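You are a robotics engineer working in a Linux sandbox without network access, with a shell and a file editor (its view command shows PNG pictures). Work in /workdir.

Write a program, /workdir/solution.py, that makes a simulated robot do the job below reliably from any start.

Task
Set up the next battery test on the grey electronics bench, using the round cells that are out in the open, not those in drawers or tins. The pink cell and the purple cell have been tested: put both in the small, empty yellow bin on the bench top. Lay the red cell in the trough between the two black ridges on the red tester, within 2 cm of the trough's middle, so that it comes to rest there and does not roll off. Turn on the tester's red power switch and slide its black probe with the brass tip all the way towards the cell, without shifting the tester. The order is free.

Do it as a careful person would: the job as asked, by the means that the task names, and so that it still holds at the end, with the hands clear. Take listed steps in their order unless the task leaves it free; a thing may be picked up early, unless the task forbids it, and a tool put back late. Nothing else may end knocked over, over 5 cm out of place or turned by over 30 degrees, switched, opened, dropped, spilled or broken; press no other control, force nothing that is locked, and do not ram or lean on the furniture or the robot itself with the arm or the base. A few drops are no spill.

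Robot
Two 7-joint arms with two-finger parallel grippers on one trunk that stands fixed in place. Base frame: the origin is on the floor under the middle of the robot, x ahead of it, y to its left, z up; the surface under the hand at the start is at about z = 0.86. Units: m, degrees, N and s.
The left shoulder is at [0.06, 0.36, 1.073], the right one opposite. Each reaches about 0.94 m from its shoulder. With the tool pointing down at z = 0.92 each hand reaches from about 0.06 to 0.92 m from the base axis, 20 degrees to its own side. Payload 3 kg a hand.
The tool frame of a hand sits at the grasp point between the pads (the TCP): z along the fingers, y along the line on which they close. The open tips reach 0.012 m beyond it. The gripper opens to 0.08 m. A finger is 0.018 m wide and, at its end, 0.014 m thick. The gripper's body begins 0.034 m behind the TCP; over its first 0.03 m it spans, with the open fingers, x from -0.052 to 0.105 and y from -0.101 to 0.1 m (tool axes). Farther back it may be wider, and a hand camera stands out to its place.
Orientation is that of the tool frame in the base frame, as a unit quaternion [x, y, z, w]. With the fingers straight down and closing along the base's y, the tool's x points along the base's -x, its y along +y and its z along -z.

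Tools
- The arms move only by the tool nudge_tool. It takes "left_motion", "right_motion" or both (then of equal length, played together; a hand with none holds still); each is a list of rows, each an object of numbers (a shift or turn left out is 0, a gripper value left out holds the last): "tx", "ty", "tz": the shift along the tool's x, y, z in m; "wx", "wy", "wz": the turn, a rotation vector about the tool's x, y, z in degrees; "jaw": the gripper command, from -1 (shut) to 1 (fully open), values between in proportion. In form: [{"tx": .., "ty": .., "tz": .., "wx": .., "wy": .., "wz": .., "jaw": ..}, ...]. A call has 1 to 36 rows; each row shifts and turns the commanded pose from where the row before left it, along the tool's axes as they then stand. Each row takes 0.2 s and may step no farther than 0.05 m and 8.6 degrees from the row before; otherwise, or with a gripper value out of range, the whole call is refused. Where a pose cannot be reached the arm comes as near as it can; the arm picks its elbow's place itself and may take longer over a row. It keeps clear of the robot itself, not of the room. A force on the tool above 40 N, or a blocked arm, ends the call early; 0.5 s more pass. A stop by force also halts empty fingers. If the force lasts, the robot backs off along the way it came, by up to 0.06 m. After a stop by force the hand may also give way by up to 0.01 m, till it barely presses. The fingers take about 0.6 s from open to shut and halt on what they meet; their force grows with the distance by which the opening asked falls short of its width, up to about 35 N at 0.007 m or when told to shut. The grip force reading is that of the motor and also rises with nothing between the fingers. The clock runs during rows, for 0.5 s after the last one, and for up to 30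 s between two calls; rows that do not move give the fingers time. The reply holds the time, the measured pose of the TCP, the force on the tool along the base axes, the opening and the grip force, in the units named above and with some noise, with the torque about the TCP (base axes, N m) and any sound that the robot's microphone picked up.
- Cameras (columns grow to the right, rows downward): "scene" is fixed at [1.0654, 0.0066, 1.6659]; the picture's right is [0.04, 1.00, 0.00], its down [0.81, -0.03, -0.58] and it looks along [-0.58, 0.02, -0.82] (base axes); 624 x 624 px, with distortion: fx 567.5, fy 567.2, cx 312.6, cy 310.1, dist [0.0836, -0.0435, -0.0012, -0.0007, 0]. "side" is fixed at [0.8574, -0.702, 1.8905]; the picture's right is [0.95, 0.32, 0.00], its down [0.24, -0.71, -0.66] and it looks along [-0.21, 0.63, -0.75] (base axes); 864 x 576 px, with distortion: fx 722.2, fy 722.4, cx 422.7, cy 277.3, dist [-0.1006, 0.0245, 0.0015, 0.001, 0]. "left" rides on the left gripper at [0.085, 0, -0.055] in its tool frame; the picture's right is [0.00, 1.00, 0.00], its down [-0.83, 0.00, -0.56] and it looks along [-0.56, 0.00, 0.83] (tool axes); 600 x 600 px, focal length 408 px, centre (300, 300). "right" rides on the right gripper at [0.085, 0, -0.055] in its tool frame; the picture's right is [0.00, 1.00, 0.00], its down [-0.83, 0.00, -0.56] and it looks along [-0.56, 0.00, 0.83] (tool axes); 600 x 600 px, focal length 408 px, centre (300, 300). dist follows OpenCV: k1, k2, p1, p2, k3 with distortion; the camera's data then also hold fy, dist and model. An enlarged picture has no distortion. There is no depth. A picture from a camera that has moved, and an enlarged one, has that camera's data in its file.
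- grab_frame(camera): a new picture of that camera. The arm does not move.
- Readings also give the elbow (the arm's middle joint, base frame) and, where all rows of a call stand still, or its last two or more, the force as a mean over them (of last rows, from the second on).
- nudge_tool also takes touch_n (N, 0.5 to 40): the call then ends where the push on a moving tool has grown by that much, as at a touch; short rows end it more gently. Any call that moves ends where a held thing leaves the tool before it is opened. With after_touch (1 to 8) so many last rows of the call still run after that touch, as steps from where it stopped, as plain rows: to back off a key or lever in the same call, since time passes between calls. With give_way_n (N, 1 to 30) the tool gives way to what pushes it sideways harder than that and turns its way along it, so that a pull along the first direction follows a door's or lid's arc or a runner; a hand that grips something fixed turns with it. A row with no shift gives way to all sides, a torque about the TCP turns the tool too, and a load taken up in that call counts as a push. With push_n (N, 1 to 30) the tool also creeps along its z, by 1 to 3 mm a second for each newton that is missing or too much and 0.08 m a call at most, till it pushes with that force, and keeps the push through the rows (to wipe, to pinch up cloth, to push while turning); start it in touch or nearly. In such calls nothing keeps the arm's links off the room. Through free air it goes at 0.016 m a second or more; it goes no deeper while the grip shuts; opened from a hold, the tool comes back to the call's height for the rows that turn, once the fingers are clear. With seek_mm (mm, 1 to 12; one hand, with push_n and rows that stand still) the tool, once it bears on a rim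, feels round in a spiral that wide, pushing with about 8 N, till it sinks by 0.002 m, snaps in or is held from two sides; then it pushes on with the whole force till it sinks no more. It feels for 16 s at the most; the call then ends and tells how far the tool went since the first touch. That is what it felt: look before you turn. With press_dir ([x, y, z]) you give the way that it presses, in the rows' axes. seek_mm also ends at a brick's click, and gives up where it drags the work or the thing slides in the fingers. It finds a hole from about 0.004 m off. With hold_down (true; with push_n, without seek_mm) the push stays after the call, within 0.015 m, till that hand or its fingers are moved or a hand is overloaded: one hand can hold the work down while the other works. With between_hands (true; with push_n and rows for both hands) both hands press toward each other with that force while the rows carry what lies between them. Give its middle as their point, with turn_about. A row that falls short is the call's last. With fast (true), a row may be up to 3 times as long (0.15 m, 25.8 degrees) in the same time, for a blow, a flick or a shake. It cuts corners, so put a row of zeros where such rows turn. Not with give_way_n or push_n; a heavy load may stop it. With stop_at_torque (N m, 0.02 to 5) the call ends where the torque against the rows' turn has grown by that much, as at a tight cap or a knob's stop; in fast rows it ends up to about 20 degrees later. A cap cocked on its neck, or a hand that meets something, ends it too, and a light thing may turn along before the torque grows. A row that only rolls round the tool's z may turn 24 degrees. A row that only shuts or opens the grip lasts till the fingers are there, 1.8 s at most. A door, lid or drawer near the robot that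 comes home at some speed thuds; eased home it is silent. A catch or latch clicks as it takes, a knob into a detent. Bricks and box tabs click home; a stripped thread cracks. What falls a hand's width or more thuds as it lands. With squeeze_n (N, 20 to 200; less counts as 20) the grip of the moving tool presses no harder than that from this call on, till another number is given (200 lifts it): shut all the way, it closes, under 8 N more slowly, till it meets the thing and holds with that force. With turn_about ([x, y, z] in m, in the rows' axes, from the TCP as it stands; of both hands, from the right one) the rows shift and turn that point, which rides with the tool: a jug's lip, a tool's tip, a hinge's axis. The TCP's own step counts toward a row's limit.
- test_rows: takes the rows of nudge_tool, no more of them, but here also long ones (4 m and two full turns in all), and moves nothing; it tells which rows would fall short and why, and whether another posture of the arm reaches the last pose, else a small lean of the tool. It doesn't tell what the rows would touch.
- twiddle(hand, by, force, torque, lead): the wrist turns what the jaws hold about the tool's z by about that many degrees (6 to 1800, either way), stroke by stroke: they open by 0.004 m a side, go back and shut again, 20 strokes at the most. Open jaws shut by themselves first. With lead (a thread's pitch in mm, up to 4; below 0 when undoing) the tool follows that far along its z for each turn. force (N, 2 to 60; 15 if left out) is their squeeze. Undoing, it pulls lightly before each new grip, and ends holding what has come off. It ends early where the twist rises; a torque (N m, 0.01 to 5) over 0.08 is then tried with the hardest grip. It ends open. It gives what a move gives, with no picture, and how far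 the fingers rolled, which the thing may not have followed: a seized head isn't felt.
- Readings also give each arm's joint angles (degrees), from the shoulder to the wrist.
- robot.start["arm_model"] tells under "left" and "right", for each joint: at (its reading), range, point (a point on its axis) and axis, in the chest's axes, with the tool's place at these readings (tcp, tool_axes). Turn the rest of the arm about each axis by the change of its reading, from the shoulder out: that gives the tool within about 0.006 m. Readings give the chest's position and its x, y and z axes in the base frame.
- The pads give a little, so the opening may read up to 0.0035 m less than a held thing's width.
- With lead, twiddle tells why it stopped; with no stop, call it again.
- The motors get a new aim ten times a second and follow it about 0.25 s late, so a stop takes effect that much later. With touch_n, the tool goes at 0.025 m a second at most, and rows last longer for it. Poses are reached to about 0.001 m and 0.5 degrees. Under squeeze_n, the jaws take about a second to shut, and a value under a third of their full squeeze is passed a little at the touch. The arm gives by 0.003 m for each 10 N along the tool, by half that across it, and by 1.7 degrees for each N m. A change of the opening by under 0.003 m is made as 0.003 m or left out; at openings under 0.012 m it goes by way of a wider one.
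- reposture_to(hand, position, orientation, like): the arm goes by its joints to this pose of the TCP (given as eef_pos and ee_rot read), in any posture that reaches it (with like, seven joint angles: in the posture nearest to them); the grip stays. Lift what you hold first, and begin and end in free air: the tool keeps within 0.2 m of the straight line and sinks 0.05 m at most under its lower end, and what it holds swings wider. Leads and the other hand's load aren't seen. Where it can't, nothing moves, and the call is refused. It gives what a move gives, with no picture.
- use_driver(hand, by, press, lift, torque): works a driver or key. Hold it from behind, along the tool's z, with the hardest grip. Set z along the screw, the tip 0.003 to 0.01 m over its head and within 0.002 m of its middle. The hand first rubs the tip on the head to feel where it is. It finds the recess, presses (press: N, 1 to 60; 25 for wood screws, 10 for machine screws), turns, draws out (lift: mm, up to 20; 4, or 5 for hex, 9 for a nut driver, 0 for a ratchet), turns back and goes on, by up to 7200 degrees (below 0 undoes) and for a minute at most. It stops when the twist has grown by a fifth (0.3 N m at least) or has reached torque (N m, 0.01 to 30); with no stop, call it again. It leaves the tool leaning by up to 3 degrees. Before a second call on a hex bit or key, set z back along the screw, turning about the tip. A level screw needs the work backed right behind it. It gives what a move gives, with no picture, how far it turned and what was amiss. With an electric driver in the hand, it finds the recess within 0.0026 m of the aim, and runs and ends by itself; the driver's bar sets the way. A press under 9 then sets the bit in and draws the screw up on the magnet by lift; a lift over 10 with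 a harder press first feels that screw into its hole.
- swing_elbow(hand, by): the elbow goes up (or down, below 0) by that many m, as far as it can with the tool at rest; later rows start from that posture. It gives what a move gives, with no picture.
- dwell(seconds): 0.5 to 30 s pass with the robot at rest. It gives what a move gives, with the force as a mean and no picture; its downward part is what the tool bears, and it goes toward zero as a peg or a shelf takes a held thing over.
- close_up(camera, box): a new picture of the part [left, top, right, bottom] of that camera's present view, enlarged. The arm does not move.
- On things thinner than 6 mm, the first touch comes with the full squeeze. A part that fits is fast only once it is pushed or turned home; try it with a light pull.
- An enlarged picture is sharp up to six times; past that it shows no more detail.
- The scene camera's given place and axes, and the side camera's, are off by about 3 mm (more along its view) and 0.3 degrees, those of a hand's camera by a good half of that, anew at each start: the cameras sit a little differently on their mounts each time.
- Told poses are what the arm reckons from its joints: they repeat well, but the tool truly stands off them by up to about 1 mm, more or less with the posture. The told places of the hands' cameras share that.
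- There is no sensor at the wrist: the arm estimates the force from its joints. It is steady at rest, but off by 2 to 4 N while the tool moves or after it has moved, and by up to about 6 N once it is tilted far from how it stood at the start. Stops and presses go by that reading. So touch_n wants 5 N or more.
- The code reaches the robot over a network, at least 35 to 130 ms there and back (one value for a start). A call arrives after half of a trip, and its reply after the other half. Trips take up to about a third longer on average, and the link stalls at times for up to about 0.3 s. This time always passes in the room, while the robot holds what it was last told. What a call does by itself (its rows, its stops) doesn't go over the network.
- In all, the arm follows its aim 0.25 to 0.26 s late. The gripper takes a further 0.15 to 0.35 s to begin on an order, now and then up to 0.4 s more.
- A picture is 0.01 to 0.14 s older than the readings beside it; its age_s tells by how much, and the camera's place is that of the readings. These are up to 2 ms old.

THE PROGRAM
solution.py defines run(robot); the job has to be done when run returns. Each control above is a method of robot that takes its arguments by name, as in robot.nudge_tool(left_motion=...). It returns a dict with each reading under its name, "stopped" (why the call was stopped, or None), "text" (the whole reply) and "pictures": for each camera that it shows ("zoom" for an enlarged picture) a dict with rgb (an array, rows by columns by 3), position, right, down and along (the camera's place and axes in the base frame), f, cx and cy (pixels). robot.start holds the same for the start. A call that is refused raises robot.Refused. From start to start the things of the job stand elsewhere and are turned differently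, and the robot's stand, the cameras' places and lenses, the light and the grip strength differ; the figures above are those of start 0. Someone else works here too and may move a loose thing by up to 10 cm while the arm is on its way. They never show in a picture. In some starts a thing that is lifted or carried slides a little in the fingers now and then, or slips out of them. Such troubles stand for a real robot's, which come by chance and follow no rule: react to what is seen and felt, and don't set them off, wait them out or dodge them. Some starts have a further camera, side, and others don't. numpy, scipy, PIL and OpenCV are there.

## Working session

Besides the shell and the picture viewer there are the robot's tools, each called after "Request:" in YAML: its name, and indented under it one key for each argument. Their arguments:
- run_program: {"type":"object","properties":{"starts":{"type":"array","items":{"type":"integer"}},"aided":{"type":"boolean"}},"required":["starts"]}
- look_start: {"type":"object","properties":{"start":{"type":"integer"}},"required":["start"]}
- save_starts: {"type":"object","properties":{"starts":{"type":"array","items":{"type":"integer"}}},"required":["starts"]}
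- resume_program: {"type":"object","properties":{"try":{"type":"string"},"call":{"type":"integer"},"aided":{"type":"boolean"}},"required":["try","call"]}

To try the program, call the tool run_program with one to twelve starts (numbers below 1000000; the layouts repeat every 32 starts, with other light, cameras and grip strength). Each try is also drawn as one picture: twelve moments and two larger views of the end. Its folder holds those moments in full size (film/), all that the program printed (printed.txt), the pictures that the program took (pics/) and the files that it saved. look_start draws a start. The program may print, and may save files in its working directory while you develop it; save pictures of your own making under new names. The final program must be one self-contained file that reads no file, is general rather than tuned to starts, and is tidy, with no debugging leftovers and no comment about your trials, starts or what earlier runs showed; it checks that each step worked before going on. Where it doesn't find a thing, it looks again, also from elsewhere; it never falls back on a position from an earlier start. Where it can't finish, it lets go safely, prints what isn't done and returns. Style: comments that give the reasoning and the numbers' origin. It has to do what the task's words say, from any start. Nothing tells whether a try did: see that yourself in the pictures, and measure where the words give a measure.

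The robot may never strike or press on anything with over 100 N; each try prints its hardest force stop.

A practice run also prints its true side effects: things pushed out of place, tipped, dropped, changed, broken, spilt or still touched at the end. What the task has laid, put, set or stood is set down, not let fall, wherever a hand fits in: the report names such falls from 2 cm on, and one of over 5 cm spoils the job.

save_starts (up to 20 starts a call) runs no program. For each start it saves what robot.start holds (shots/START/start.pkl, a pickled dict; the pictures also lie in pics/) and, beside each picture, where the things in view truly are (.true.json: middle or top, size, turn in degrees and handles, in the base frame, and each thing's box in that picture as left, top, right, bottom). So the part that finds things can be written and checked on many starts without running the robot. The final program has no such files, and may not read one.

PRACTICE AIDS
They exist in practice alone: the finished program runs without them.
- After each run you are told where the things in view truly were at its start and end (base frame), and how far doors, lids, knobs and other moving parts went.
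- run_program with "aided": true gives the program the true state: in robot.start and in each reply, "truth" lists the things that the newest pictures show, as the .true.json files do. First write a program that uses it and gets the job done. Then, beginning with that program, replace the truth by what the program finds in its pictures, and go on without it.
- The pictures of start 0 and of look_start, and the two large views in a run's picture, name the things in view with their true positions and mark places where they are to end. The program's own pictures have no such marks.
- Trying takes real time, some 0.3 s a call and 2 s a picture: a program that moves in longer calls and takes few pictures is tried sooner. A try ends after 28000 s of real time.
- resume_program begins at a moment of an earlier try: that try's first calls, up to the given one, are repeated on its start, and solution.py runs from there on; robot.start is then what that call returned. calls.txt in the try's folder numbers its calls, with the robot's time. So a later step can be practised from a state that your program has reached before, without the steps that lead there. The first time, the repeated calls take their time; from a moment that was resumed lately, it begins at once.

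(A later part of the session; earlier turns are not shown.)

```bash
cd /workdir && cat src/1_head.py src/2_geom.py src/3_vision.py
```

```text
"""Set up the next battery test: the pink and the purple cell go into the yellow
bin, the red cell into the tester's trough, then the tester is switched on and
its probe slid home.

Things are found by fitting the outlines of their known shapes to colour masks
of the hand cameras' pictures. Every pose of a hand is chosen by a search that
checks the arm's reach and the hand's shape against a height map of the bench.
The tester slides under some 4 N, less than its switch takes, so the left hand
holds it down while the right one works its controls.

Units are m, N and, unless a name or comment says degrees, radians.
"""
import copy
import functools
import heapq
import itertools
import math
from collections import Counter, namedtuple

import cv2
import numpy as np
from scipy.optimize import minimize
from scipy.spatial.transform import Rotation

UP = np.array([0.0, 0.0, 1.0])
BENCH_Z = 0.86      # from the task; checked against the tester's apparent size

# ------------------------------------------------------------ the things' sizes
# Measured on the things themselves. A box is (centre x, centre y, half x,
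# half y, bottom, top) in the thing's frame, with heights over the bench.
CELL_R, CELL_HALF = 0.009, 0.0325           # an 18650 cell
BIN = (0, 0, 0.0525, 0.080, 0, 0.060)
BIN_WALL, BIN_FLOOR = 0.003, 0.004
# The tester's x runs from its display to its trough, y from the probe to the
# metal end plate.
DECK = 0.030                                # height of the tester's flat top
BODY = (0, 0, 0.060, 0.085, 0.003, DECK)
DISPLAY = (-0.025, 0.030, 0.0123, 0.0334, DECK, DECK)
SWITCH_PLATE = (-0.032, -0.055, 0.0196, 0.0104, DECK, DECK)
PIVOT = (-0.032, -0.055, DECK)              # the switch's lever swings 25 degrees to either side
LEVER = (0, 0, 0.003, 0.006, 0.004, 0.023)  # upright, about its pivot
LEVER_SWEEP = PIVOT[:2] + (0.013, 0.006, DECK, DECK + 0.024)
TROUGH = (0.025, 0.003)                     # its middle
RIDGES = [(TROUGH[0] + side * 0.0135, 0.005, 0.0015, 0.033, DECK, DECK + 0.005)
          for side in (-1, 1)]
END_PLATE = (TROUGH[0], 0.047, 0.0125, 0.0035, DECK, DECK + 0.022)
PROBE = (TROUGH[0], -0.0615, 0.010, 0.0072, DECK + 0.002, DECK + 0.036)     # drawn back
BRASS_TIP = (TROUGH[0], -0.0485, 0.0035, 0.0055, DECK, DECK + 0.013)
GOALS = {"pink": "bin", "purple": "bin", "red": "tester"}
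CELLS = tuple(GOALS)
THINGS = ("bin", "tester") + CELLS


def title(name):
    return f"{name} cell" if name in CELLS else name


class Trouble(Exception):
    """A step can't go on as planned."""


# --------------------------------------------------------------------- geometry
def unit(v):
    return np.asarray(v, float) / np.linalg.norm(v)


def turn_z(yaw):
    c, s = math.cos(yaw), math.sin(yaw)
    return np.array([[c, -s, 0], [s, c, 0], [0, 0, 1.0]])


def to_base(pose, points):
    """Points of a thing's frame in the base frame; pose is (x, y, z, yaw)."""
    return np.asarray(points, float) @ turn_z(pose[3]).T + pose[:3]


def to_thing(pose, points):
    return (np.asarray(points, float) - pose[:3]) @ turn_z(pose[3])


def corners(box, rounding=0.0):
    """The corners of a box, each as three points if its edges are rounded."""
    x, y, half_x, half_y, bottom, top = box
    signs = np.array(list(itertools.product((-1, 1), repeat=3)))
    half = np.array([half_x, half_y, (top - bottom) / 2])
    # A rounded edge passes 0.29 radii inside both of its faces.
    insets = [(0, 0, 0)] if not rounding else rounding * np.array(
        [(0, 1, 1), (1, 0, 1), (1, 1, 0), (.29, .29, 1), (.29, 1, .29), (1, .29, .29)])
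    return np.vstack([signs * (half - inset) for inset in insets]) + (x, y, (top + bottom) / 2)


def over(box, point, margin=0.0):
    """Whether a point of the thing's frame lies over the box's footprint."""
    return (abs(point[0] - box[0]) < box[2] + margin
            and abs(point[1] - box[1]) < box[3] + margin)


def angle_between(axes, other):
    return math.acos(np.clip((np.sum(axes * other) - 1) / 2, -1, 1))


# ----------------------------------------------------------------------- vision
# Hue ranges (degrees), least saturation and least brightness, once the bench's
# grey is made neutral and 1. The saturations are about half the paint's own, so
# that a mask ends in the middle of a blurred edge; the brightness keeps out black
# plastic that mirrors a colour. The red cell (hue 2) differs from the tester's
# case (9); the bin (44) differs from the floor (36), and where shade turns the
# bin browner it is more saturated than the floor (0.67). The glossy cells take
# on some of the colour of what they lie on, and the tester some of the cell's.
COLOURS = {
    "pink": [(-45, -9, 0.27, 0.3)],
    "purple": [(-110, -65, 0.30, 0.2)],
    "red": [(-7, 5.5, 0.42, 0.3)],
    "pink on bin": [(-28, 14, 0.27, 0.12)],
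    "purple on bin": [(-110, -20, 0.15, 0.12)],
    "red on bin": [(4, 20, 0.75, 0.12)],
    "red on tester": [(-7, 4, 0.42, 0.3)],
    "tester": [(-7, 20, 0.42, 0.5)],
    "bin": [(39.5, 60, 0.45, 0.2), (28, 60, 0.80, 0.2)],
}


def sample(image, pixels):
    return cv2.remap(image, pixels.astype(np.float32), None, cv2.INTER_LINEAR)


class View:
    """One picture with its camera, and what can be measured in it."""

    def __init__(self, picture, origin=None):
        self.origin = np.array(picture["position"] if origin is None else origin, float)
        self.axes = np.array([picture[k] for k in ("right", "down", "along")], float)
        self.focal = np.array([picture["f"], picture.get("fy", picture["f"])], float)
        self.centre = np.array([picture["cx"], picture["cy"]], float)
        self.dist = picture.get("dist")
        self.rgb = np.asarray(picture["rgb"], np.float32)
        rgb = cv2.GaussianBlur(self.rgb, (0, 0), 0.7)
        # The bench and the fingers are grey: they give the colour cast and the exposure.
        top, low = rgb.max(2), rgb.min(2)
        grey = rgb[(top - low < 0.25 * top) & (top > 60) & (top < 235)]
        white = np.median(grey, 0) if len(grey) > 500 else np.full(3, 128.0)
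        hue, self.saturation, self.value = cv2.split(
            cv2.cvtColor((rgb / white).astype(np.float32), cv2.COLOR_RGB2HSV))
        self.hue = np.where(hue > 200, hue - 360, hue)
        self.clear = np.ones(hue.shape, np.float32)     # 0 where something is in the way
        self._masks = {}

    def project(self, points):
        """Array coordinates (column, row) of points of the base frame."""
        q = (np.asarray(points, float) - self.origin) @ self.axes.T
        x, y = (q[..., i] / np.maximum(q[..., 2], 0.005) for i in (0, 1))
        if self.dist is not None:
            k1, k2, p1, p2, k3 = self.dist
            r = np.minimum(x * x + y * y, 1.0)      # the lens model holds only inside the picture
            gain = 1 + r * (k1 + r * (k2 + r * k3))
            x, y = (x * gain + 2 * p1 * x * y + p2 * (r + 2 * x * x),
                    y * gain + 2 * p2 * x * y + p1 * (r + 2 * y * y))
        return np.stack([x, y], -1) * self.focal + self.centre - 0.5

    def hull(self, points):
        return cv2.convexHull(self.project(points).astype(np.float32))[:, 0]

    def _limited(self, points, inside, border):
        outline = np.clip(self.hull(points), -5000, 5000).astype(np.int32)
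        keep = np.full_like(self.clear, 1 - inside)
        cv2.fillConvexPoly(keep, outline, inside)
        cv2.polylines(keep, [outline], True, 0, 2 * border + 1)
        view = copy.copy(self)
        view.clear = self.clear * keep
        return view

    def behind(self, points, border=3):
        """This view, blind where a convex solid stands in the way."""
        return self._limited(points, 0, border)

    def through(self, points):
        """This view, blind except through a convex opening."""
        return self._limited(points, 1, 0)

    def at_height(self, point, z):
        """Where the line of sight through a point meets the level z."""
        ray = point - self.origin
        return self.origin + ray * (z - self.origin[2]) / ray[2]

    def mask(self, colour, blur=0.0):
        """Where a colour is. For "any" it is the colours themselves, in units of a clear difference."""
        if (colour, blur) not in self._masks:
            if blur:
                mask = cv2.GaussianBlur(self.mask(colour), (0, 0), blur)
            elif colour == "any":
                # Lightness counts half, as highlights and shadows change it within one thing.
                mask = cv2.cvtColor(self.rgb / 255, cv2.COLOR_RGB2Lab) / (30, 15, 15)
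            elif colour == "dark":
                mask = 1 - np.clip(self.value, 0, 1)
            elif colour == "clutter":
                mask = (self.saturation > 0.4) | (self.value < 0.3)
            else:
                mask = np.any([(self.hue > low) & (self.hue < high) & (self.saturation > pale) & (self.value > dim)
                               for low, high, pale, dim in COLOURS[colour]], 0)
            self._masks[colour, blur] = mask.astype(np.float32)
        return self._masks[colour, blur]

    def contrast(self, outlines, colour, blur):
        """How well outlines follow the edges of a colour's mask.

        Each outline is (polygon, sign, number of samples); the sign is 1 where
        the colour lies inside it and -1 where it lies outside. Returns the mean
        step of the mask across them, and the share of them that is in view."""
        points, normals = [], []
        for polygon, sign, count in outlines:
            edges = np.roll(polygon, -1, 0) - polygon
            lengths = np.maximum(np.hypot(*edges.T), 1e-6)
            ends = np.cumsum(lengths)
            along = (np.arange(count) + 0.5) * ends[-1] / count
            i = np.searchsorted(ends, along)
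            tangents = edges[i] / lengths[i, None]
            area = np.sum(polygon[:, 0] * edges[:, 1] - polygon[:, 1] * edges[:, 0])
            points.append(polygon[i] + tangents * (along - ends[i] + lengths[i])[:, None])
            normals.append(tangents[:, ::-1] * (-1, 1) * np.sign(area) * sign)
        points, reach = np.vstack(points), np.vstack(normals) * 1.5 * blur
        pairs = np.array([points + reach, points - reach])
        seen = sample(self.clear, pairs).min(0)
        steps = np.subtract(*sample(self.mask(colour, blur), pairs))
        if colour == "any":
            steps = np.tanh(np.linalg.norm(steps, axis=1))
        return np.mean(seen * steps), np.mean(seen)

    def top_view(self, colour, z, origin, shape, step):
        """A colour's mask laid on the level z: 1 for it, -1 for another, 0 for unseen."""
        rows, columns = np.indices(shape)
        pixels = self.project(np.stack([origin[0] + rows * step, origin[1] + columns * step,
                                        np.full(shape, z)], -1))
        return sample(self.clear * (2 * self.mask(colour) - 1), pixels)

    def blobs(self, colour, z, half_x, half_y, count):
        """The likeliest poses of a flat patch of this colour and size on the level z."""
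        step, origin = max(0.0025, half_y / 12), (0.30, -0.75)      # the bench within reach
        chart = self.top_view(colour, z, origin, (int(0.9 / step), int(1.5 / step)), step)
        rim = max(0.008, 0.4 * half_y)
        reach = int(math.hypot(half_x + rim, half_y + rim) / step)
        offsets = np.dstack([*(np.indices((2 * reach + 1,) * 2) - reach) * step,
                             np.zeros((2 * reach + 1,) * 2)])
        yaws, scores = np.radians(np.arange(0, 180, 10)), []
        for yaw in yaws:
            x, y, _ = np.moveaxis(np.abs(offsets @ turn_z(yaw)), -1, 0)
            inner = (x < half_x) & (y < half_y)
            ring = (x < half_x + rim) & (y < half_y + rim) & ~inner
            kernel = (inner / inner.sum() - ring / ring.sum()).astype(np.float32) / 2
            scores.append(cv2.filter2D(chart, -1, kernel, borderType=cv2.BORDER_CONSTANT))
        best, which = np.max(scores, 0), np.argmax(scores, 0)
        found = []
        while len(found) < count and best.max() > 0.3:
            i, j = np.unravel_index(best.argmax(), best.shape)
            found.append(np.array([origin[0] + i * step, origin[1] + j * step, z, yaws[which[i, j]]]))
            cv2.circle(best, (int(j), int(i)), int(1.5 * half_x / step), 0, -1)
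        return found


# A fit's quality nears 1 for an outline that lies on a sharp edge wherever it is in view.
Fit = namedtuple("Fit", "values quality seen")


def fit(view, colour, outlines_of, start, scales, blurs):
    """Fit the parameters of a shape to a mask, coarse to fine.

    scales gives for each parameter a change that moves the outline by a few
    pixels; a parameter whose scale is 0 stays as it is."""
    values, steps = np.array(start, float), np.diag(scales)[np.nonzero(scales)]
    for blur in blurs:
        simplex = np.vstack([np.zeros(len(steps)), np.eye(len(steps))]) * blur / 4
        result = minimize(lambda u: -view.contrast(outlines_of(values + u @ steps), colour, blur)[0],
                          simplex[0], method="Nelder-Mead",
                          options=dict(initial_simplex=simplex, xatol=0.02 * blur, fatol=1, maxfev=200))
        values = values + result.x @ steps
    step, seen = view.contrast(outlines_of(values), colour, 1.25 * blurs[-1])
    return Fit(values, step / max(seen, 0.05), seen)


def cell_outline(view, centre, axis, bare):
    """The outline of a cell's coloured sleeve.

    The sleeve, 63 mm long and chamfered by 1 mm, covers the end with the
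    button; the other end is bare metal, and may be the one that faces the camera."""
    to_camera = view.origin - centre
    axis = axis * math.copysign(1, to_camera @ axis)
    front = unit(to_camera - axis * (to_camera @ axis))
    angles = np.radians(np.arange(-90, 270, 15))[:, None]
    circle = np.cos(angles) * front + np.sin(angles) * np.cross(axis, front)

    def ring(along, radius):
        return centre + along * axis + radius * circle

    if bare:
        half = np.vstack([ring(-0.031, CELL_R)[:13], ring(0.031, CELL_R)[12::-1]])
        return [(view.project(half), 1, 80)]
    rings = [ring(end * along, radius) for end in (-1, 1) for along, radius in ((0.0305, CELL_R), (0.0315, 0.008))]
    return [(view.hull(np.vstack(rings)), 1, 80)]


# The bin's upright corners are rounded by 5 mm, and its rim by 1 mm.
BIN_POINTS = np.vstack([corners((0, 0, BIN[2] - dx, BIN[3] - dy, 0, BIN[5] - 0.001))
                        for dx, dy in ((0, 0.005), (0.0015, 0.0015), (0.005, 0))])
OUTLINES = {
    "bin": [(BIN_POINTS, 1, 160)],
    "tester": [(corners(BODY, 0.005), 1, 120), (corners(DISPLAY), -1, 60), (corners(SWITCH_PLATE), -1, 40)],
}


def best_fit(fits):
    return max(fits, key=lambda found: found.quality * found.seen, default=None)


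def fit_thing(view, name, colour, pose, free_height=False):
    """Refine the pose (x, y, z, yaw) of a thing that stands level."""
    pixel = np.linalg.norm(pose[:3] - view.origin) / view.focal[0]
    # The shapes are true to half a millimetre: from close by, finer detail is blurred away.
    zoom = max(round(0.001 / pixel) / 2, 1)
    blurs = zoom * np.array([6, 2.5, 1.2])
    scales = 5 * pixel * np.array([1, 1, 2 * free_height, 1 / (CELL_HALF if name in CELLS else BODY[3])])
    if name in CELLS:
        shapes = [lambda values, bare=bare: cell_outline(view, values[:3], turn_z(values[3])[:, 0], bare)
                  for bare in (False, True)]
        blurs = blurs if pixel < 0.0006 else (3, 1.2)       # far off, a cell is only a few pixels wide
    else:
        shapes = [lambda values: [(view.hull(to_base(values, points)), sign, count)
                                  for points, sign, count in OUTLINES[name]]]
    fits = []
    for shape in shapes:
        # The colour tells what it is, but shade and reflections fray its mask: any edge tells best where.
        rough = fit(view, colour, shape, pose, scales, blurs)
        fine = fit(view, "any", shape, rough.values, scales, blurs[-1:])
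        fits.append(fine._replace(quality=math.sqrt(max(rough.quality, 0) * fine.quality)))
    return best_fit(fits)


def read_controls(view, tester):
    """The lever's angle and the way that the probe has slid; minus infinity for one that isn't seen."""
    def read(colour, shape_at, settings):
        steps = [view.contrast([(view.hull(to_base(tester, shape_at(setting))), 1, 40)], colour, 1.2)[0]
                 for setting in settings]
        # The black probe's edges give 0.35 and the lever's 0.7.
        return settings[np.argmax(steps)] if max(steps) > 0.2 else -math.inf

    return {"switch": read("red on tester", lambda angle: Rotation.from_euler("y", angle).apply(corners(LEVER)) + PIVOT,
                           np.radians(np.arange(-30, 31))),
            "probe": read("dark", lambda way: corners(PROBE, 0.001) + (0, way, 0), np.arange(-0.003, 0.024, 0.00025))}
```

```bash
cd /workdir && cat src/4_hand.py src/5_bench.py src/6_plan.py
```

```text
# ----------------------------------------------------------- the hand and the arm
SIDES = {"left": 1, "right": -1}
SHOULDER = np.array([0.06, 0.36, 1.073])    # the left one
CAMERA = np.array([0.085, 0.0, -0.055])     # in the tool frame
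CAMERA_SLANT = math.asin(0.56)              # between its view and the fingers
FULL_OPENING = 0.08
FINGER = 0.0145                             # its thickness at the tip
TIP_Z = 0.012


def prism(profile, half_y):
    """The eight corners of a solid with this four-cornered (x, z) profile."""
    return np.array([(x, y, z) for x, z in profile for y in (-half_y, half_y)])


# Convex parts in the tool frame, from the task's figures and the hand's pictures.
HAND = [
    prism([(-0.020, -0.034), (0.020, -0.034), (-0.031, -0.110), (0.031, -0.110)], 0.102),   # body
    prism([(-0.052, -0.045), (-0.020, -0.045), (-0.052, -0.082), (-0.020, -0.082)], 0.017),  # box on it
    prism([(0.075, -0.062), (0.098, -0.049), (0.090, -0.084), (0.112, -0.070)], 0.016),     # camera
    prism([(0.020, -0.082), (0.075, -0.062), (0.020, -0.100), (0.090, -0.084)], 0.016),     # its bracket
]
# The outline of an open finger's dark pad as the hand's camera sees it.
PAD = 0.001 * np.array([(9, 48.8, 9), (9, 38.8, 9), (6, 38.6, 9), (3, 40, 9), (0, 39, 9.8),
                        (-4, 38.9, 8.7), (-9, 40.4, 5.8), (-9, 42.1, 3.4), (-9, 40.2, 1),
                        (-9, 40.3, -5.2), (-9, 48.6, -5.3), (9, 48.1, -5.8), (9, 49.1, -5.8)])


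def fingers(narrowest, widest):
    """The room that the fingers take between two openings: chamfered tips and tapered shanks."""
    levels = [(0.006, FINGER, TIP_Z), (0.009, FINGER + 0.001, 0.009),
              (0.0105, 0.026, -0.023), (0.0105, 0.026, -0.034)]     # half width, thickness, z
    return [np.array([(x, side * y, z) for half, thickness, z in pair for x in (-half, half)
                      for y in (narrowest / 2, widest / 2 + thickness)])
            for side in (-1, 1) for pair in zip(levels, levels[1:])]


def surface(solid, spacing=0.004):
    """Points all over an eight-cornered solid, closer together than the bin's wall with its margins."""
    cube = solid.reshape(2, 2, 2, 3)
    counts = [int(np.linalg.norm(np.diff(cube, axis=i), axis=-1).max() / spacing) + 2 for i in range(3)]
    weights = [np.linspace((1, 0), (0, 1), count) for count in counts]
    outer = np.ones(counts, bool)
    outer[1:-1, 1:-1, 1:-1] = False
    return np.einsum("ia,jb,kc,abcd->ijkd", *weights, cube)[outer]


@functools.lru_cache(maxsize=None)
def hand_points(narrowest, widest):
    points = np.vstack([surface(part) for part in HAND + fingers(narrowest, widest)])
    return points[points[:, 2] > -0.085]        # the rest stays above all that is on the bench


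def attitude(axis, heading, tilt=0.0, pitch=0.0):
    """The tool's axes, fingers down, that lay an axis of the tool frame along a heading.

    tilt rolls the hand about that axis and pitch dips the axis."""
    across = unit(np.cross(UP, axis))
    return (Rotation.from_euler("ZYX", [heading, pitch, math.pi + tilt]).as_matrix()
            @ np.array([axis, across, np.cross(axis, across)]))


def leaning(lean):
    """The axis that is level when the hand leans; the camera rises with a positive lean."""
    return np.array([math.cos(lean), 0.0, math.sin(lean)])


def posture(side, position, axes):
    """The distance from shoulder to wrist and the last joint's angle, about, at a pose.

    By the arm model the last joint stands 0.207 m behind the TCP and 0.088 m
    off the wrist's centre, which lies on the side of the shoulder."""
    x, y, z = axes.T
    to_shoulder = SHOULDER * (1, SIDES[side], 1) - (position - 0.207 * z)
    offset = unit(to_shoulder - z * (to_shoulder @ z))
    roll = SIDES[side] * math.degrees(math.atan2(offset @ y, offset @ x))
    return np.linalg.norm(to_shoulder - 0.088 * offset), (roll + 225) % 360 - 225


def strain(side, position, axes):
    """A cost for nearing the arm's limits; infinite beyond them.

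    The arm is straight at 0.719 m, and the last joint turns 164 degrees to
    either side of -45; 25 are kept for the error of the estimate."""
    reach, roll = posture(side, position, axes)
    if reach > 0.712 or abs(roll + 45) > 139:
        return math.inf
    return (max(reach - 0.665, 0) / 0.03) ** 2 + (max(abs(roll + 45) - 95, 0) / 35) ** 2


# ------------------------------------------------------ what is known of the bench
BIN_SOLIDS = [BIN[:5] + (BIN_FLOOR,)] + [
    box for side in (-1, 1) for box in (
        (side * (BIN[2] - BIN_WALL / 2), 0, BIN_WALL / 2) + BIN[3:],
        (0, side * (BIN[3] - BIN_WALL / 2), BIN[2], BIN_WALL / 2) + BIN[4:])]
BIN_MOUTH = corners((0, 0, BIN[2] - BIN_WALL, BIN[3] - BIN_WALL, BIN[5], BIN[5]))
CELL = (0, 0, CELL_HALF + 0.001, CELL_R, -CELL_R, CELL_R)       # with its button, about its middle
# A right fit has 0.75 to 0.9, or 0.7 from close by and aslant; wrong ones have up to 0.6.
GOOD_FIT, FAIR_FIT = 0.69, 0.62
MAP_ORIGIN, MAP_SHAPE, MAP_STEP = np.array([0.35, -0.55]), (750, 1100), 0.001


def disc(radius):
    return cv2.getStructuringElement(cv2.MORPH_ELLIPSE, (2 * round(radius / MAP_STEP) + 1,) * 2)


def on_map(chart, points):
    """A map's values under points of the base frame."""
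    cells = np.round((points[..., :2] - MAP_ORIGIN) / MAP_STEP).astype(int)
    return chart[tuple(np.clip(cells, 0, np.array(MAP_SHAPE) - 1).T)]


class Bench:
    """The things' poses as last seen, and the clutter between them."""

    def __init__(self, z=BENCH_Z, things=()):
        self.z, self.things = z, dict(things)
        self.clutter = np.zeros(MAP_SHAPE, np.float32)      # heights over the bench

    def support(self, point):
        """What lies under a point: the bin, the tester or the bare bench."""
        for name, box in (("bin", BIN), ("tester", BODY)):
            if name in self.things and over(box, to_thing(self.things[name], point), -0.005):
                return name
        return "bench"

    def settle(self, view, point):
        """Where the line of sight through a point meets a cell that lies on something."""
        for name, height in (("bin", BIN_FLOOR), ("tester", DECK), ("bench", 0)):
            there = view.at_height(point, self.z + height + CELL_R)
            if self.support(there) == name:
                break
        return there

    def guesses(self, view, name):
        if name in CELLS:
            blobs = view.blobs(name, self.z + CELL_R, CELL_HALF, CELL_R, 3)
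            if "bin" in self.things:
                inside = view.through(to_base(self.things["bin"], BIN_MOUTH))
                blobs += inside.blobs(name + " on bin", self.z + CELL_R, CELL_HALF, CELL_R, 2)
            return [np.append(self.settle(view, blob[:3]), blob[3]) for blob in blobs]
        box = BIN if name == "bin" else BODY
        # A blob's yaw is that of its long side, which is the thing's y. Seen from
        # the side the bin may look square, and the tester may face either way.
        turns = (0, 1) if name == "bin" else (-1, 1)
        return [np.array([blob[0], blob[1], self.z, blob[3] + turn * math.pi / 2])
                for blob in view.blobs(name, self.z + box[5] / 2, box[3] + 0.005, box[2] + 0.005, 2)
                for turn in turns]

    def refine(self, view, name, pose):
        """Fit a thing, leaving out what the bin's walls may hide of it."""
        support = self.support(pose[:3]) if name in CELLS else "bench"
        if support == "bin":
            view = view.through(to_base(self.things["bin"], BIN_MOUTH))
        elif name != "bin" and "bin" in self.things:
            view = view.behind(to_base(self.things["bin"], BIN_POINTS))
        colour = f"{name} on {support}"
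        return fit_thing(view, name, colour if colour in COLOURS else name, pose)

    def update(self, view, names, share=0.9):
        """Look for these things, the larger ones first; returns those that were found.

        A pose is exact only if nearly all of the outline is in view."""
        seen = set()
        for name in (name for name in THINGS if name in names):
            poses = self.guesses(view, name) + ([self.things[name]] if name in self.things else [])
            fits = (self.refine(view, name, pose) for pose in poses)
            found = best_fit(found for found in fits if found.quality > GOOD_FIT and found.seen > share)
            if found:
                self.things[name] = found.values
                seen.add(name)
        return seen

    def confirms(self, view, name):
        """Whether a part of a thing, seen aslant, is still where it was; such a view errs by some 3 mm."""
        found = self.refine(view, name, self.things[name])
        return (found.quality > FAIR_FIT and found.seen > 0.35
                and math.dist(found.values[:2], self.things[name][:2]) < 0.007)

    def check_height(self, view):
        """Take the bench's height from the tester's apparent size, if that clearly says otherwise."""
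        found = best_fit(fit_thing(view, "tester", "tester", guess, free_height=True)
                         for guess in self.guesses(view, "tester"))
        # The size tells the distance to about 2 mm.
        if found and found.quality * found.seen > 0.78 and abs(found.values[2] - self.z) > 0.005:
            self.z, self.things = found.values[2], {}

    def chart_clutter(self, views):
        """Note what else is coloured or black in views from above: leads, tools, the floor."""
        chart = np.zeros(MAP_SHAPE, np.float32)
        for view in views:
            for name, pose in self.things.items():
                for box in self.solids(name):
                    view = view.behind(to_base(pose, corners(box)), border=4)
            chart = np.where(chart, chart, view.top_view("clutter", self.z + 0.002, MAP_ORIGIN, MAP_SHAPE, MAP_STEP))
        anything = (chart > 0).astype(np.uint8)
        bulky = cv2.morphologyEx(anything, cv2.MORPH_OPEN, disc(0.004))
        # The leads are 4 mm thick; the loose tools and parts stay under 25 mm.
        self.clutter = np.maximum(0.004 * anything, 0.025 * bulky)

    @staticmethod
    def solids(name):
        if name == "tester":
            return [BODY, LEVER_SWEEP, END_PLATE, PROBE, BRASS_TIP] + RIDGES
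        return BIN_SOLIDS if name == "bin" else [CELL]

    def heights(self, without=()):
        """The height map of all on the bench, except the things and parts that are to be touched."""
        heights = np.zeros(MAP_SHAPE, np.float32)
        tops = [to_base(pose, corners(box)[[1, 3, 7, 5]]) for name, pose in self.things.items()
                for box in self.solids(name) if name not in without and box not in without]
        for top in sorted(tops, key=lambda top: top[0, 2]):
            cells = np.round((top[:, :2] - MAP_ORIGIN) / MAP_STEP).astype(np.int32)
            cv2.fillConvexPoly(heights, cells[:, ::-1].copy(), float(top[0, 2] - self.z))
        return self.z + np.maximum(heights, self.clutter).astype(np.float32)

    def in_place(self, name):
        """Whether a cell lies where the task wants it."""
        if name not in self.things or self.support(self.things[name][:3]) != GOALS[name]:
            return False
        if GOALS[name] == "bin":
            return True
        cell, tester = self.things[name], self.things["tester"]
        across, along = to_thing(tester, cell[:3])[:2] - TROUGH
        # Lying flat, the cell has 4 mm or 8 degrees of play between the ridges, 13 mm
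        # to the probe's tip and 8 to the end plate: all within the task's 2 cm.
        return abs(across) < 0.007 and -0.015 < along < 0.010 and abs(math.cos(cell[3] - tester[3])) < 0.2


# --------------------------------------------------------------------- planning
# A grip is the held cell's middle and axis in the tool frame, and its width
# between the pads. A plan is a pose of one hand with the opening that it needs.
Grip = namedtuple("Grip", "centre axis width")
Plan = namedtuple("Plan", "side position axes opening grip")

# Sight and arm together err by up to about 2 mm. More room than that is
# preferred: each margin comes with a cost, where 1 is a fair price for a plan.
MARGINS, MARGIN_COSTS = (0.008, 0.005, 0.003), np.array([0.0, 0.6, 2.0])
HEADROOM = 0.0015
HOVER = 0.075       # of the hand's lowest point: over the bin's rim and the probe
MIDDLE = np.array([0.65, 0.0])      # of the bench top within the arms' easy reach
GRIP_DEPTH = 0.005  # of a cell's axis along the tool's z: the tips stay 2 mm over the bench
LETTING_GO = 0.009  # the pads open by this much: 4 mm to either side of the cell


def alike(plan, position, axes):
    """Whether a plan's pose is only a small correction away from another."""
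    return math.dist(plan.position, position) < 0.025 and angle_between(plan.axes, axes) < 0.3


def cell_points(grip):
    """Points all over a held cell, in the tool frame."""
    across = unit(np.cross(UP, grip.axis))
    angles = np.radians(np.arange(0, 360, 30))[:, None, None]
    ring = CELL_R * (np.cos(angles) * across + np.sin(angles) * np.cross(grip.axis, across))
    return (grip.centre + ring + np.linspace(-CELL_HALF, CELL_HALF, 12)[:, None] * grip.axis).reshape(-1, 3)


def measure_grip(view, position, axes, grip):
    """How a cell lies between the pads now, which may have let it slide or turn.

    So close, highlights and print break up its colour: any edge will do for its outline."""
    def grip_at(x, z, turn):
        return Grip(np.array([x, 0, z]), Rotation.from_euler("y", turn).apply(grip.axis), grip.width)

    def outline_of(values):
        centre, axis, _ = grip_at(*values)
        return cell_outline(view, position + axes @ centre, axes @ axis, bare=False)

    def merit(found):
        """Of two fits that are about as good, the one with less slip is the likelier."""
        slip = grip_at(*found.values).centre - grip.centre
        return found.quality - 4 * np.linalg.norm(slip) - 0.2 * abs(found.values[2])

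    # All that the pads can hold, in steps of a few pixels.
    grid = itertools.product(np.arange(-0.028, 0.029, 0.002), np.arange(0, 0.013, 0.002), np.radians(range(-30, 31, 5)))
    starts = heapq.nlargest(8, grid, key=lambda values: view.contrast(outline_of(values), "any", 4)[0])
    found = max((fit(view, "any", outline_of, start, (0.002, 0.002, 0.06), (2, 1)) for start in starts), key=merit)
    return grip_at(*found.values) if merit(found) > 0.47 else grip     # a right fit has 0.55 to 0.8


class Relief:
    """The bench's height map, widened by each of the margins."""

    def __init__(self, bench, without=()):
        heights = bench.heights(without)
        self.layers = np.dstack([cv2.dilate(heights, disc(margin)) for margin in MARGINS])
        self.z = bench.z

    def lifts(self, plan, holding):
        """For each margin, how far the hand must rise from its plan to pass over everything."""
        points = hand_points(plan.grip.width if plan.grip else 0.0, plan.opening)
        heights = points @ plan.axes[2] + plan.position[2]
        # Grey and white parts of up to 2 cm aren't charted: all but the fingers stay above them.
        least = self.z + 0.022 - heights[points[:, 2] < -0.034 + 1e-6].min()
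        if holding:
            points = np.vstack([points, cell_points(plan.grip)])
        points = points @ plan.axes.T + plan.position
        return np.maximum((on_map(self.layers, points) - points[:, 2:]).max(0) + HEADROOM, max(least, 0))

    def ranked(self, options, fair_lift, most_lift, holding=False):
        """Yield (cost, plan) for the options that fit, cheapest first, each lifted as it needs.

        An option is (cost, plan). Checking only adds to a cost, so an option is
        checked only when nothing cheaper is left."""
        queue = [(cost + strain(*plan[:3]), number, False, plan)
                 for number, (cost, plan) in enumerate(options)]
        heapq.heapify(queue)
        while queue and queue[0][0] < math.inf:
            cost, number, checked, plan = heapq.heappop(queue)
            if checked:
                yield cost, plan
                continue
            lifts = self.lifts(plan, holding)
            costs = np.where(lifts <= most_lift, MARGIN_COSTS + (lifts / fair_lift) ** 2, math.inf)
            plan = plan._replace(position=plan.position + lifts[costs.argmin()] * UP)
            if strain(*self.hover(plan)[:3]) < math.inf:
                heapq.heappush(queue, (cost + costs.min(), number, True, plan))

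    def hover(self, plan):
        """The same plan, raised till the hand and a held cell are above all things."""
        rise = self.z + HOVER - plan.position[2] + hang(plan.axes)
        return plan._replace(position=plan.position + max(rise, 0.025) * UP)


def hang(axes):
    """How far the open hand, or a cell in it, reaches below the TCP."""
    points = np.vstack(HAND + fingers(0, FULL_OPENING / 2) + [[(x, 0, 0.018) for x in (-0.035, 0.035)]])
    return -(points @ axes[2]).min()


def pick_options(cell):
    """Ways to take a cell: by its sides, or by its ends where a wall is in the way of the hand."""
    for side, heading in itertools.product(SIDES, (cell[3], cell[3] + math.pi)):
        grips = []
        for lean, offset in itertools.product((0, -8, -15, 10, 20, 30), (0, -0.008, 0.008, -0.016, 0.016)):
            axis = leaning(math.radians(lean))
            grip = Grip(GRIP_DEPTH * UP + offset * axis, axis, 2 * CELL_R)
            cost = (lean / 25) ** 2 + (offset / 0.014) ** 2
            grips += [(cost + (tilt / 8) ** 2 + narrow, grip, tilt, opening)
                      for tilt in (0, -7, 7) for narrow, opening in ((0, 0.036), (0.7, 0.027))]
        by_ends = Grip(GRIP_DEPTH * UP, np.array([0.0, 1.0, 0.0]), 2 * CELL_HALF)
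        grips += [(6 + (tilt / 20) ** 2, by_ends, tilt, 0.078) for tilt in range(-30, 31, 10)]
        for cost, grip, tilt, opening in grips:
            axes = attitude(grip.axis, heading, math.radians(tilt))
            yield cost, Plan(side, cell[:3] - axes @ grip.centre, axes, opening, grip)


def place_options(side, grip, spots, tilts):
    """Ways to lay the held cell on one of the spots, each (cost, middle, heading).

    Pitching the cell lets a leaning hand stand more upright."""
    for turn, tilt, pitch in itertools.product((0, math.pi), tilts, (0, -7, 7, -14, 14)):
        unturned = attitude(grip.axis, turn, math.radians(tilt), math.radians(pitch))
        for cost, middle, heading in spots:
            axes = turn_z(heading) @ unturned
            yield (cost + (tilt / 25) ** 2 + (pitch / 10) ** 2,
                   Plan(side, middle - axes @ grip.centre, axes, grip.width + LETTING_GO, grip))


def plan_place(bench, relief, goal, side, grip, detour=lambda plan: 0):
    """(cost, plan) for laying a cell in the "bin", in the trough of the "tester" or on the "bench".

    The hand is longer than the bin, and must tilt to reach the trough, so the
    cell is let go a little above its bed: that height is the plan's main cost."""
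    if goal == "tester":
        pose, tilts = bench.things["tester"], range(-36, 37, 4)
        # The trough's middle leaves the cell 8 mm to the end plate and 13 to the probe's tip.
        spots = [(abs(y) / 0.005, (TROUGH[0], TROUGH[1] + y, DECK + CELL_R), math.pi / 2)
                 for y in (0, -0.003, -0.006)]
    elif goal == "bin":
        pose, tilts = bench.things["bin"], (0, -7, 7, -14, 14)
        # Best across the bin near one end, which leaves the other end to the next cell.
        spots = [(1 - abs(y) / 0.028, (x, y, BIN_FLOOR + CELL_R), heading) for heading, xs, ys in (
            (0, (0,), (0, -0.014, 0.014, -0.028, 0.028)),
            (math.pi / 2, (0, -0.008, 0.008), (0, -0.02, 0.02))) for x in xs for y in ys]
    else:
        pose, tilts = np.append(MIDDLE, (bench.z, 0)), (0,)
        # Best in the open, with room for the hand's half width all round to take it anew.
        room = MAP_STEP * cv2.distanceTransform((bench.heights() < bench.z + 0.01).astype(np.uint8), cv2.DIST_L2, 3)
        spots = [(math.hypot(x, y) / 0.2 + max(0.11 - on_map(room, MIDDLE + (x, y)), 0) / 0.02, (x, y, CELL_R), heading)
                 for x in np.arange(-0.08, 0.09, 0.04) for y in np.arange(-0.28, 0.29, 0.04)
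                 for heading in (0, math.pi / 2) if bench.support(to_base(pose, (x, y, 0))) == "bench"]
    spots = [(cost, to_base(pose, middle), pose[3] + heading) for cost, middle, heading in spots]
    options = ((cost + detour(plan), plan) for cost, plan in place_options(side, grip, spots, tilts))
    return next(relief.ranked(options, 0.010, 0.019, holding=True), (math.inf, None))


def plan_pick(bench, relief, name, detour):
    """The cheapest way to take a cell, counting the way to lay it down from that grip.

    If no grip serves for both, it is the cheapest one: the cell can then be
    laid in the open and taken anew."""
    cell = bench.things[name]
    options = ((cost + detour(plan), plan) for cost, plan in pick_options(cell))
    best, least, tried = None, math.inf, set()
    for cost, plan in relief.ranked(options, 0.003, 0.0045):
        # Laying a cell down costs about 1 at best.
        if cost + 1 > least or (len(tried) > 8 and least < math.inf):
            break
        kind = (plan.side, *plan.grip.centre, *plan.grip.axis)
        if kind not in tried:
            tried.add(kind)
            plan = plan._replace(grip=plan.grip._replace(centre=(cell[:3] - plan.position) @ plan.axes))
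            total = cost + plan_place(bench, relief, GOALS[name], plan.side, plan.grip)[0]
            if best is None or total < least:
                best, least = plan, total
    return best


def plan_touch(bench, side, spot, edge_of, leans, without=()):
    """The plan that brings an edge of the shut fingertips to a spot of the tester, and its hover.

    The hands lean away from each other with their cameras outward, and tilt
    toward the robot as far as the reach asks."""
    tester, options = bench.things["tester"], []
    for lean, tilt in itertools.product(leans, range(0, 37, 4)):
        axes = attitude(leaning(math.radians(-lean)), tester[3] + SIDES[side] * math.pi / 2,
                        -SIDES[side] * math.radians(tilt))
        options.append((((lean - leans[0]) / 10) ** 2 + (tilt / 25) ** 2,
                        Plan(side, to_base(tester, spot) - axes @ edge_of(axes), axes, 0.0, None)))
    relief = Relief(bench, without)
    plan = next(relief.ranked(options, 0.003, 0.002), (math.inf, None))[1]
    if plan is None:
        raise Trouble(f"the {side} hand doesn't fit in at the tester")
    return plan, relief.hover(plan)


def plan_view(spot, height, detour):
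    """A pose from which a hand's camera looks straight down on a spot, or None."""
    plans = []
    for side, heading in itertools.product(SIDES, np.radians(range(0, 360, 15))):
        axes = attitude(leaning(CAMERA_SLANT), heading)
        # The fingers are in the picture's lower part: the spot goes a little above its middle.
        camera = spot + height * (UP - 0.1 * turn_z(heading)[:, 0])
        plans.append(Plan(side, camera - axes @ CAMERA, axes, FULL_OPENING, None))
    costs = [strain(*plan[:3]) + detour(plan) for plan in plans]
    return plans[np.argmin(costs)] if min(costs) < math.inf else None
```

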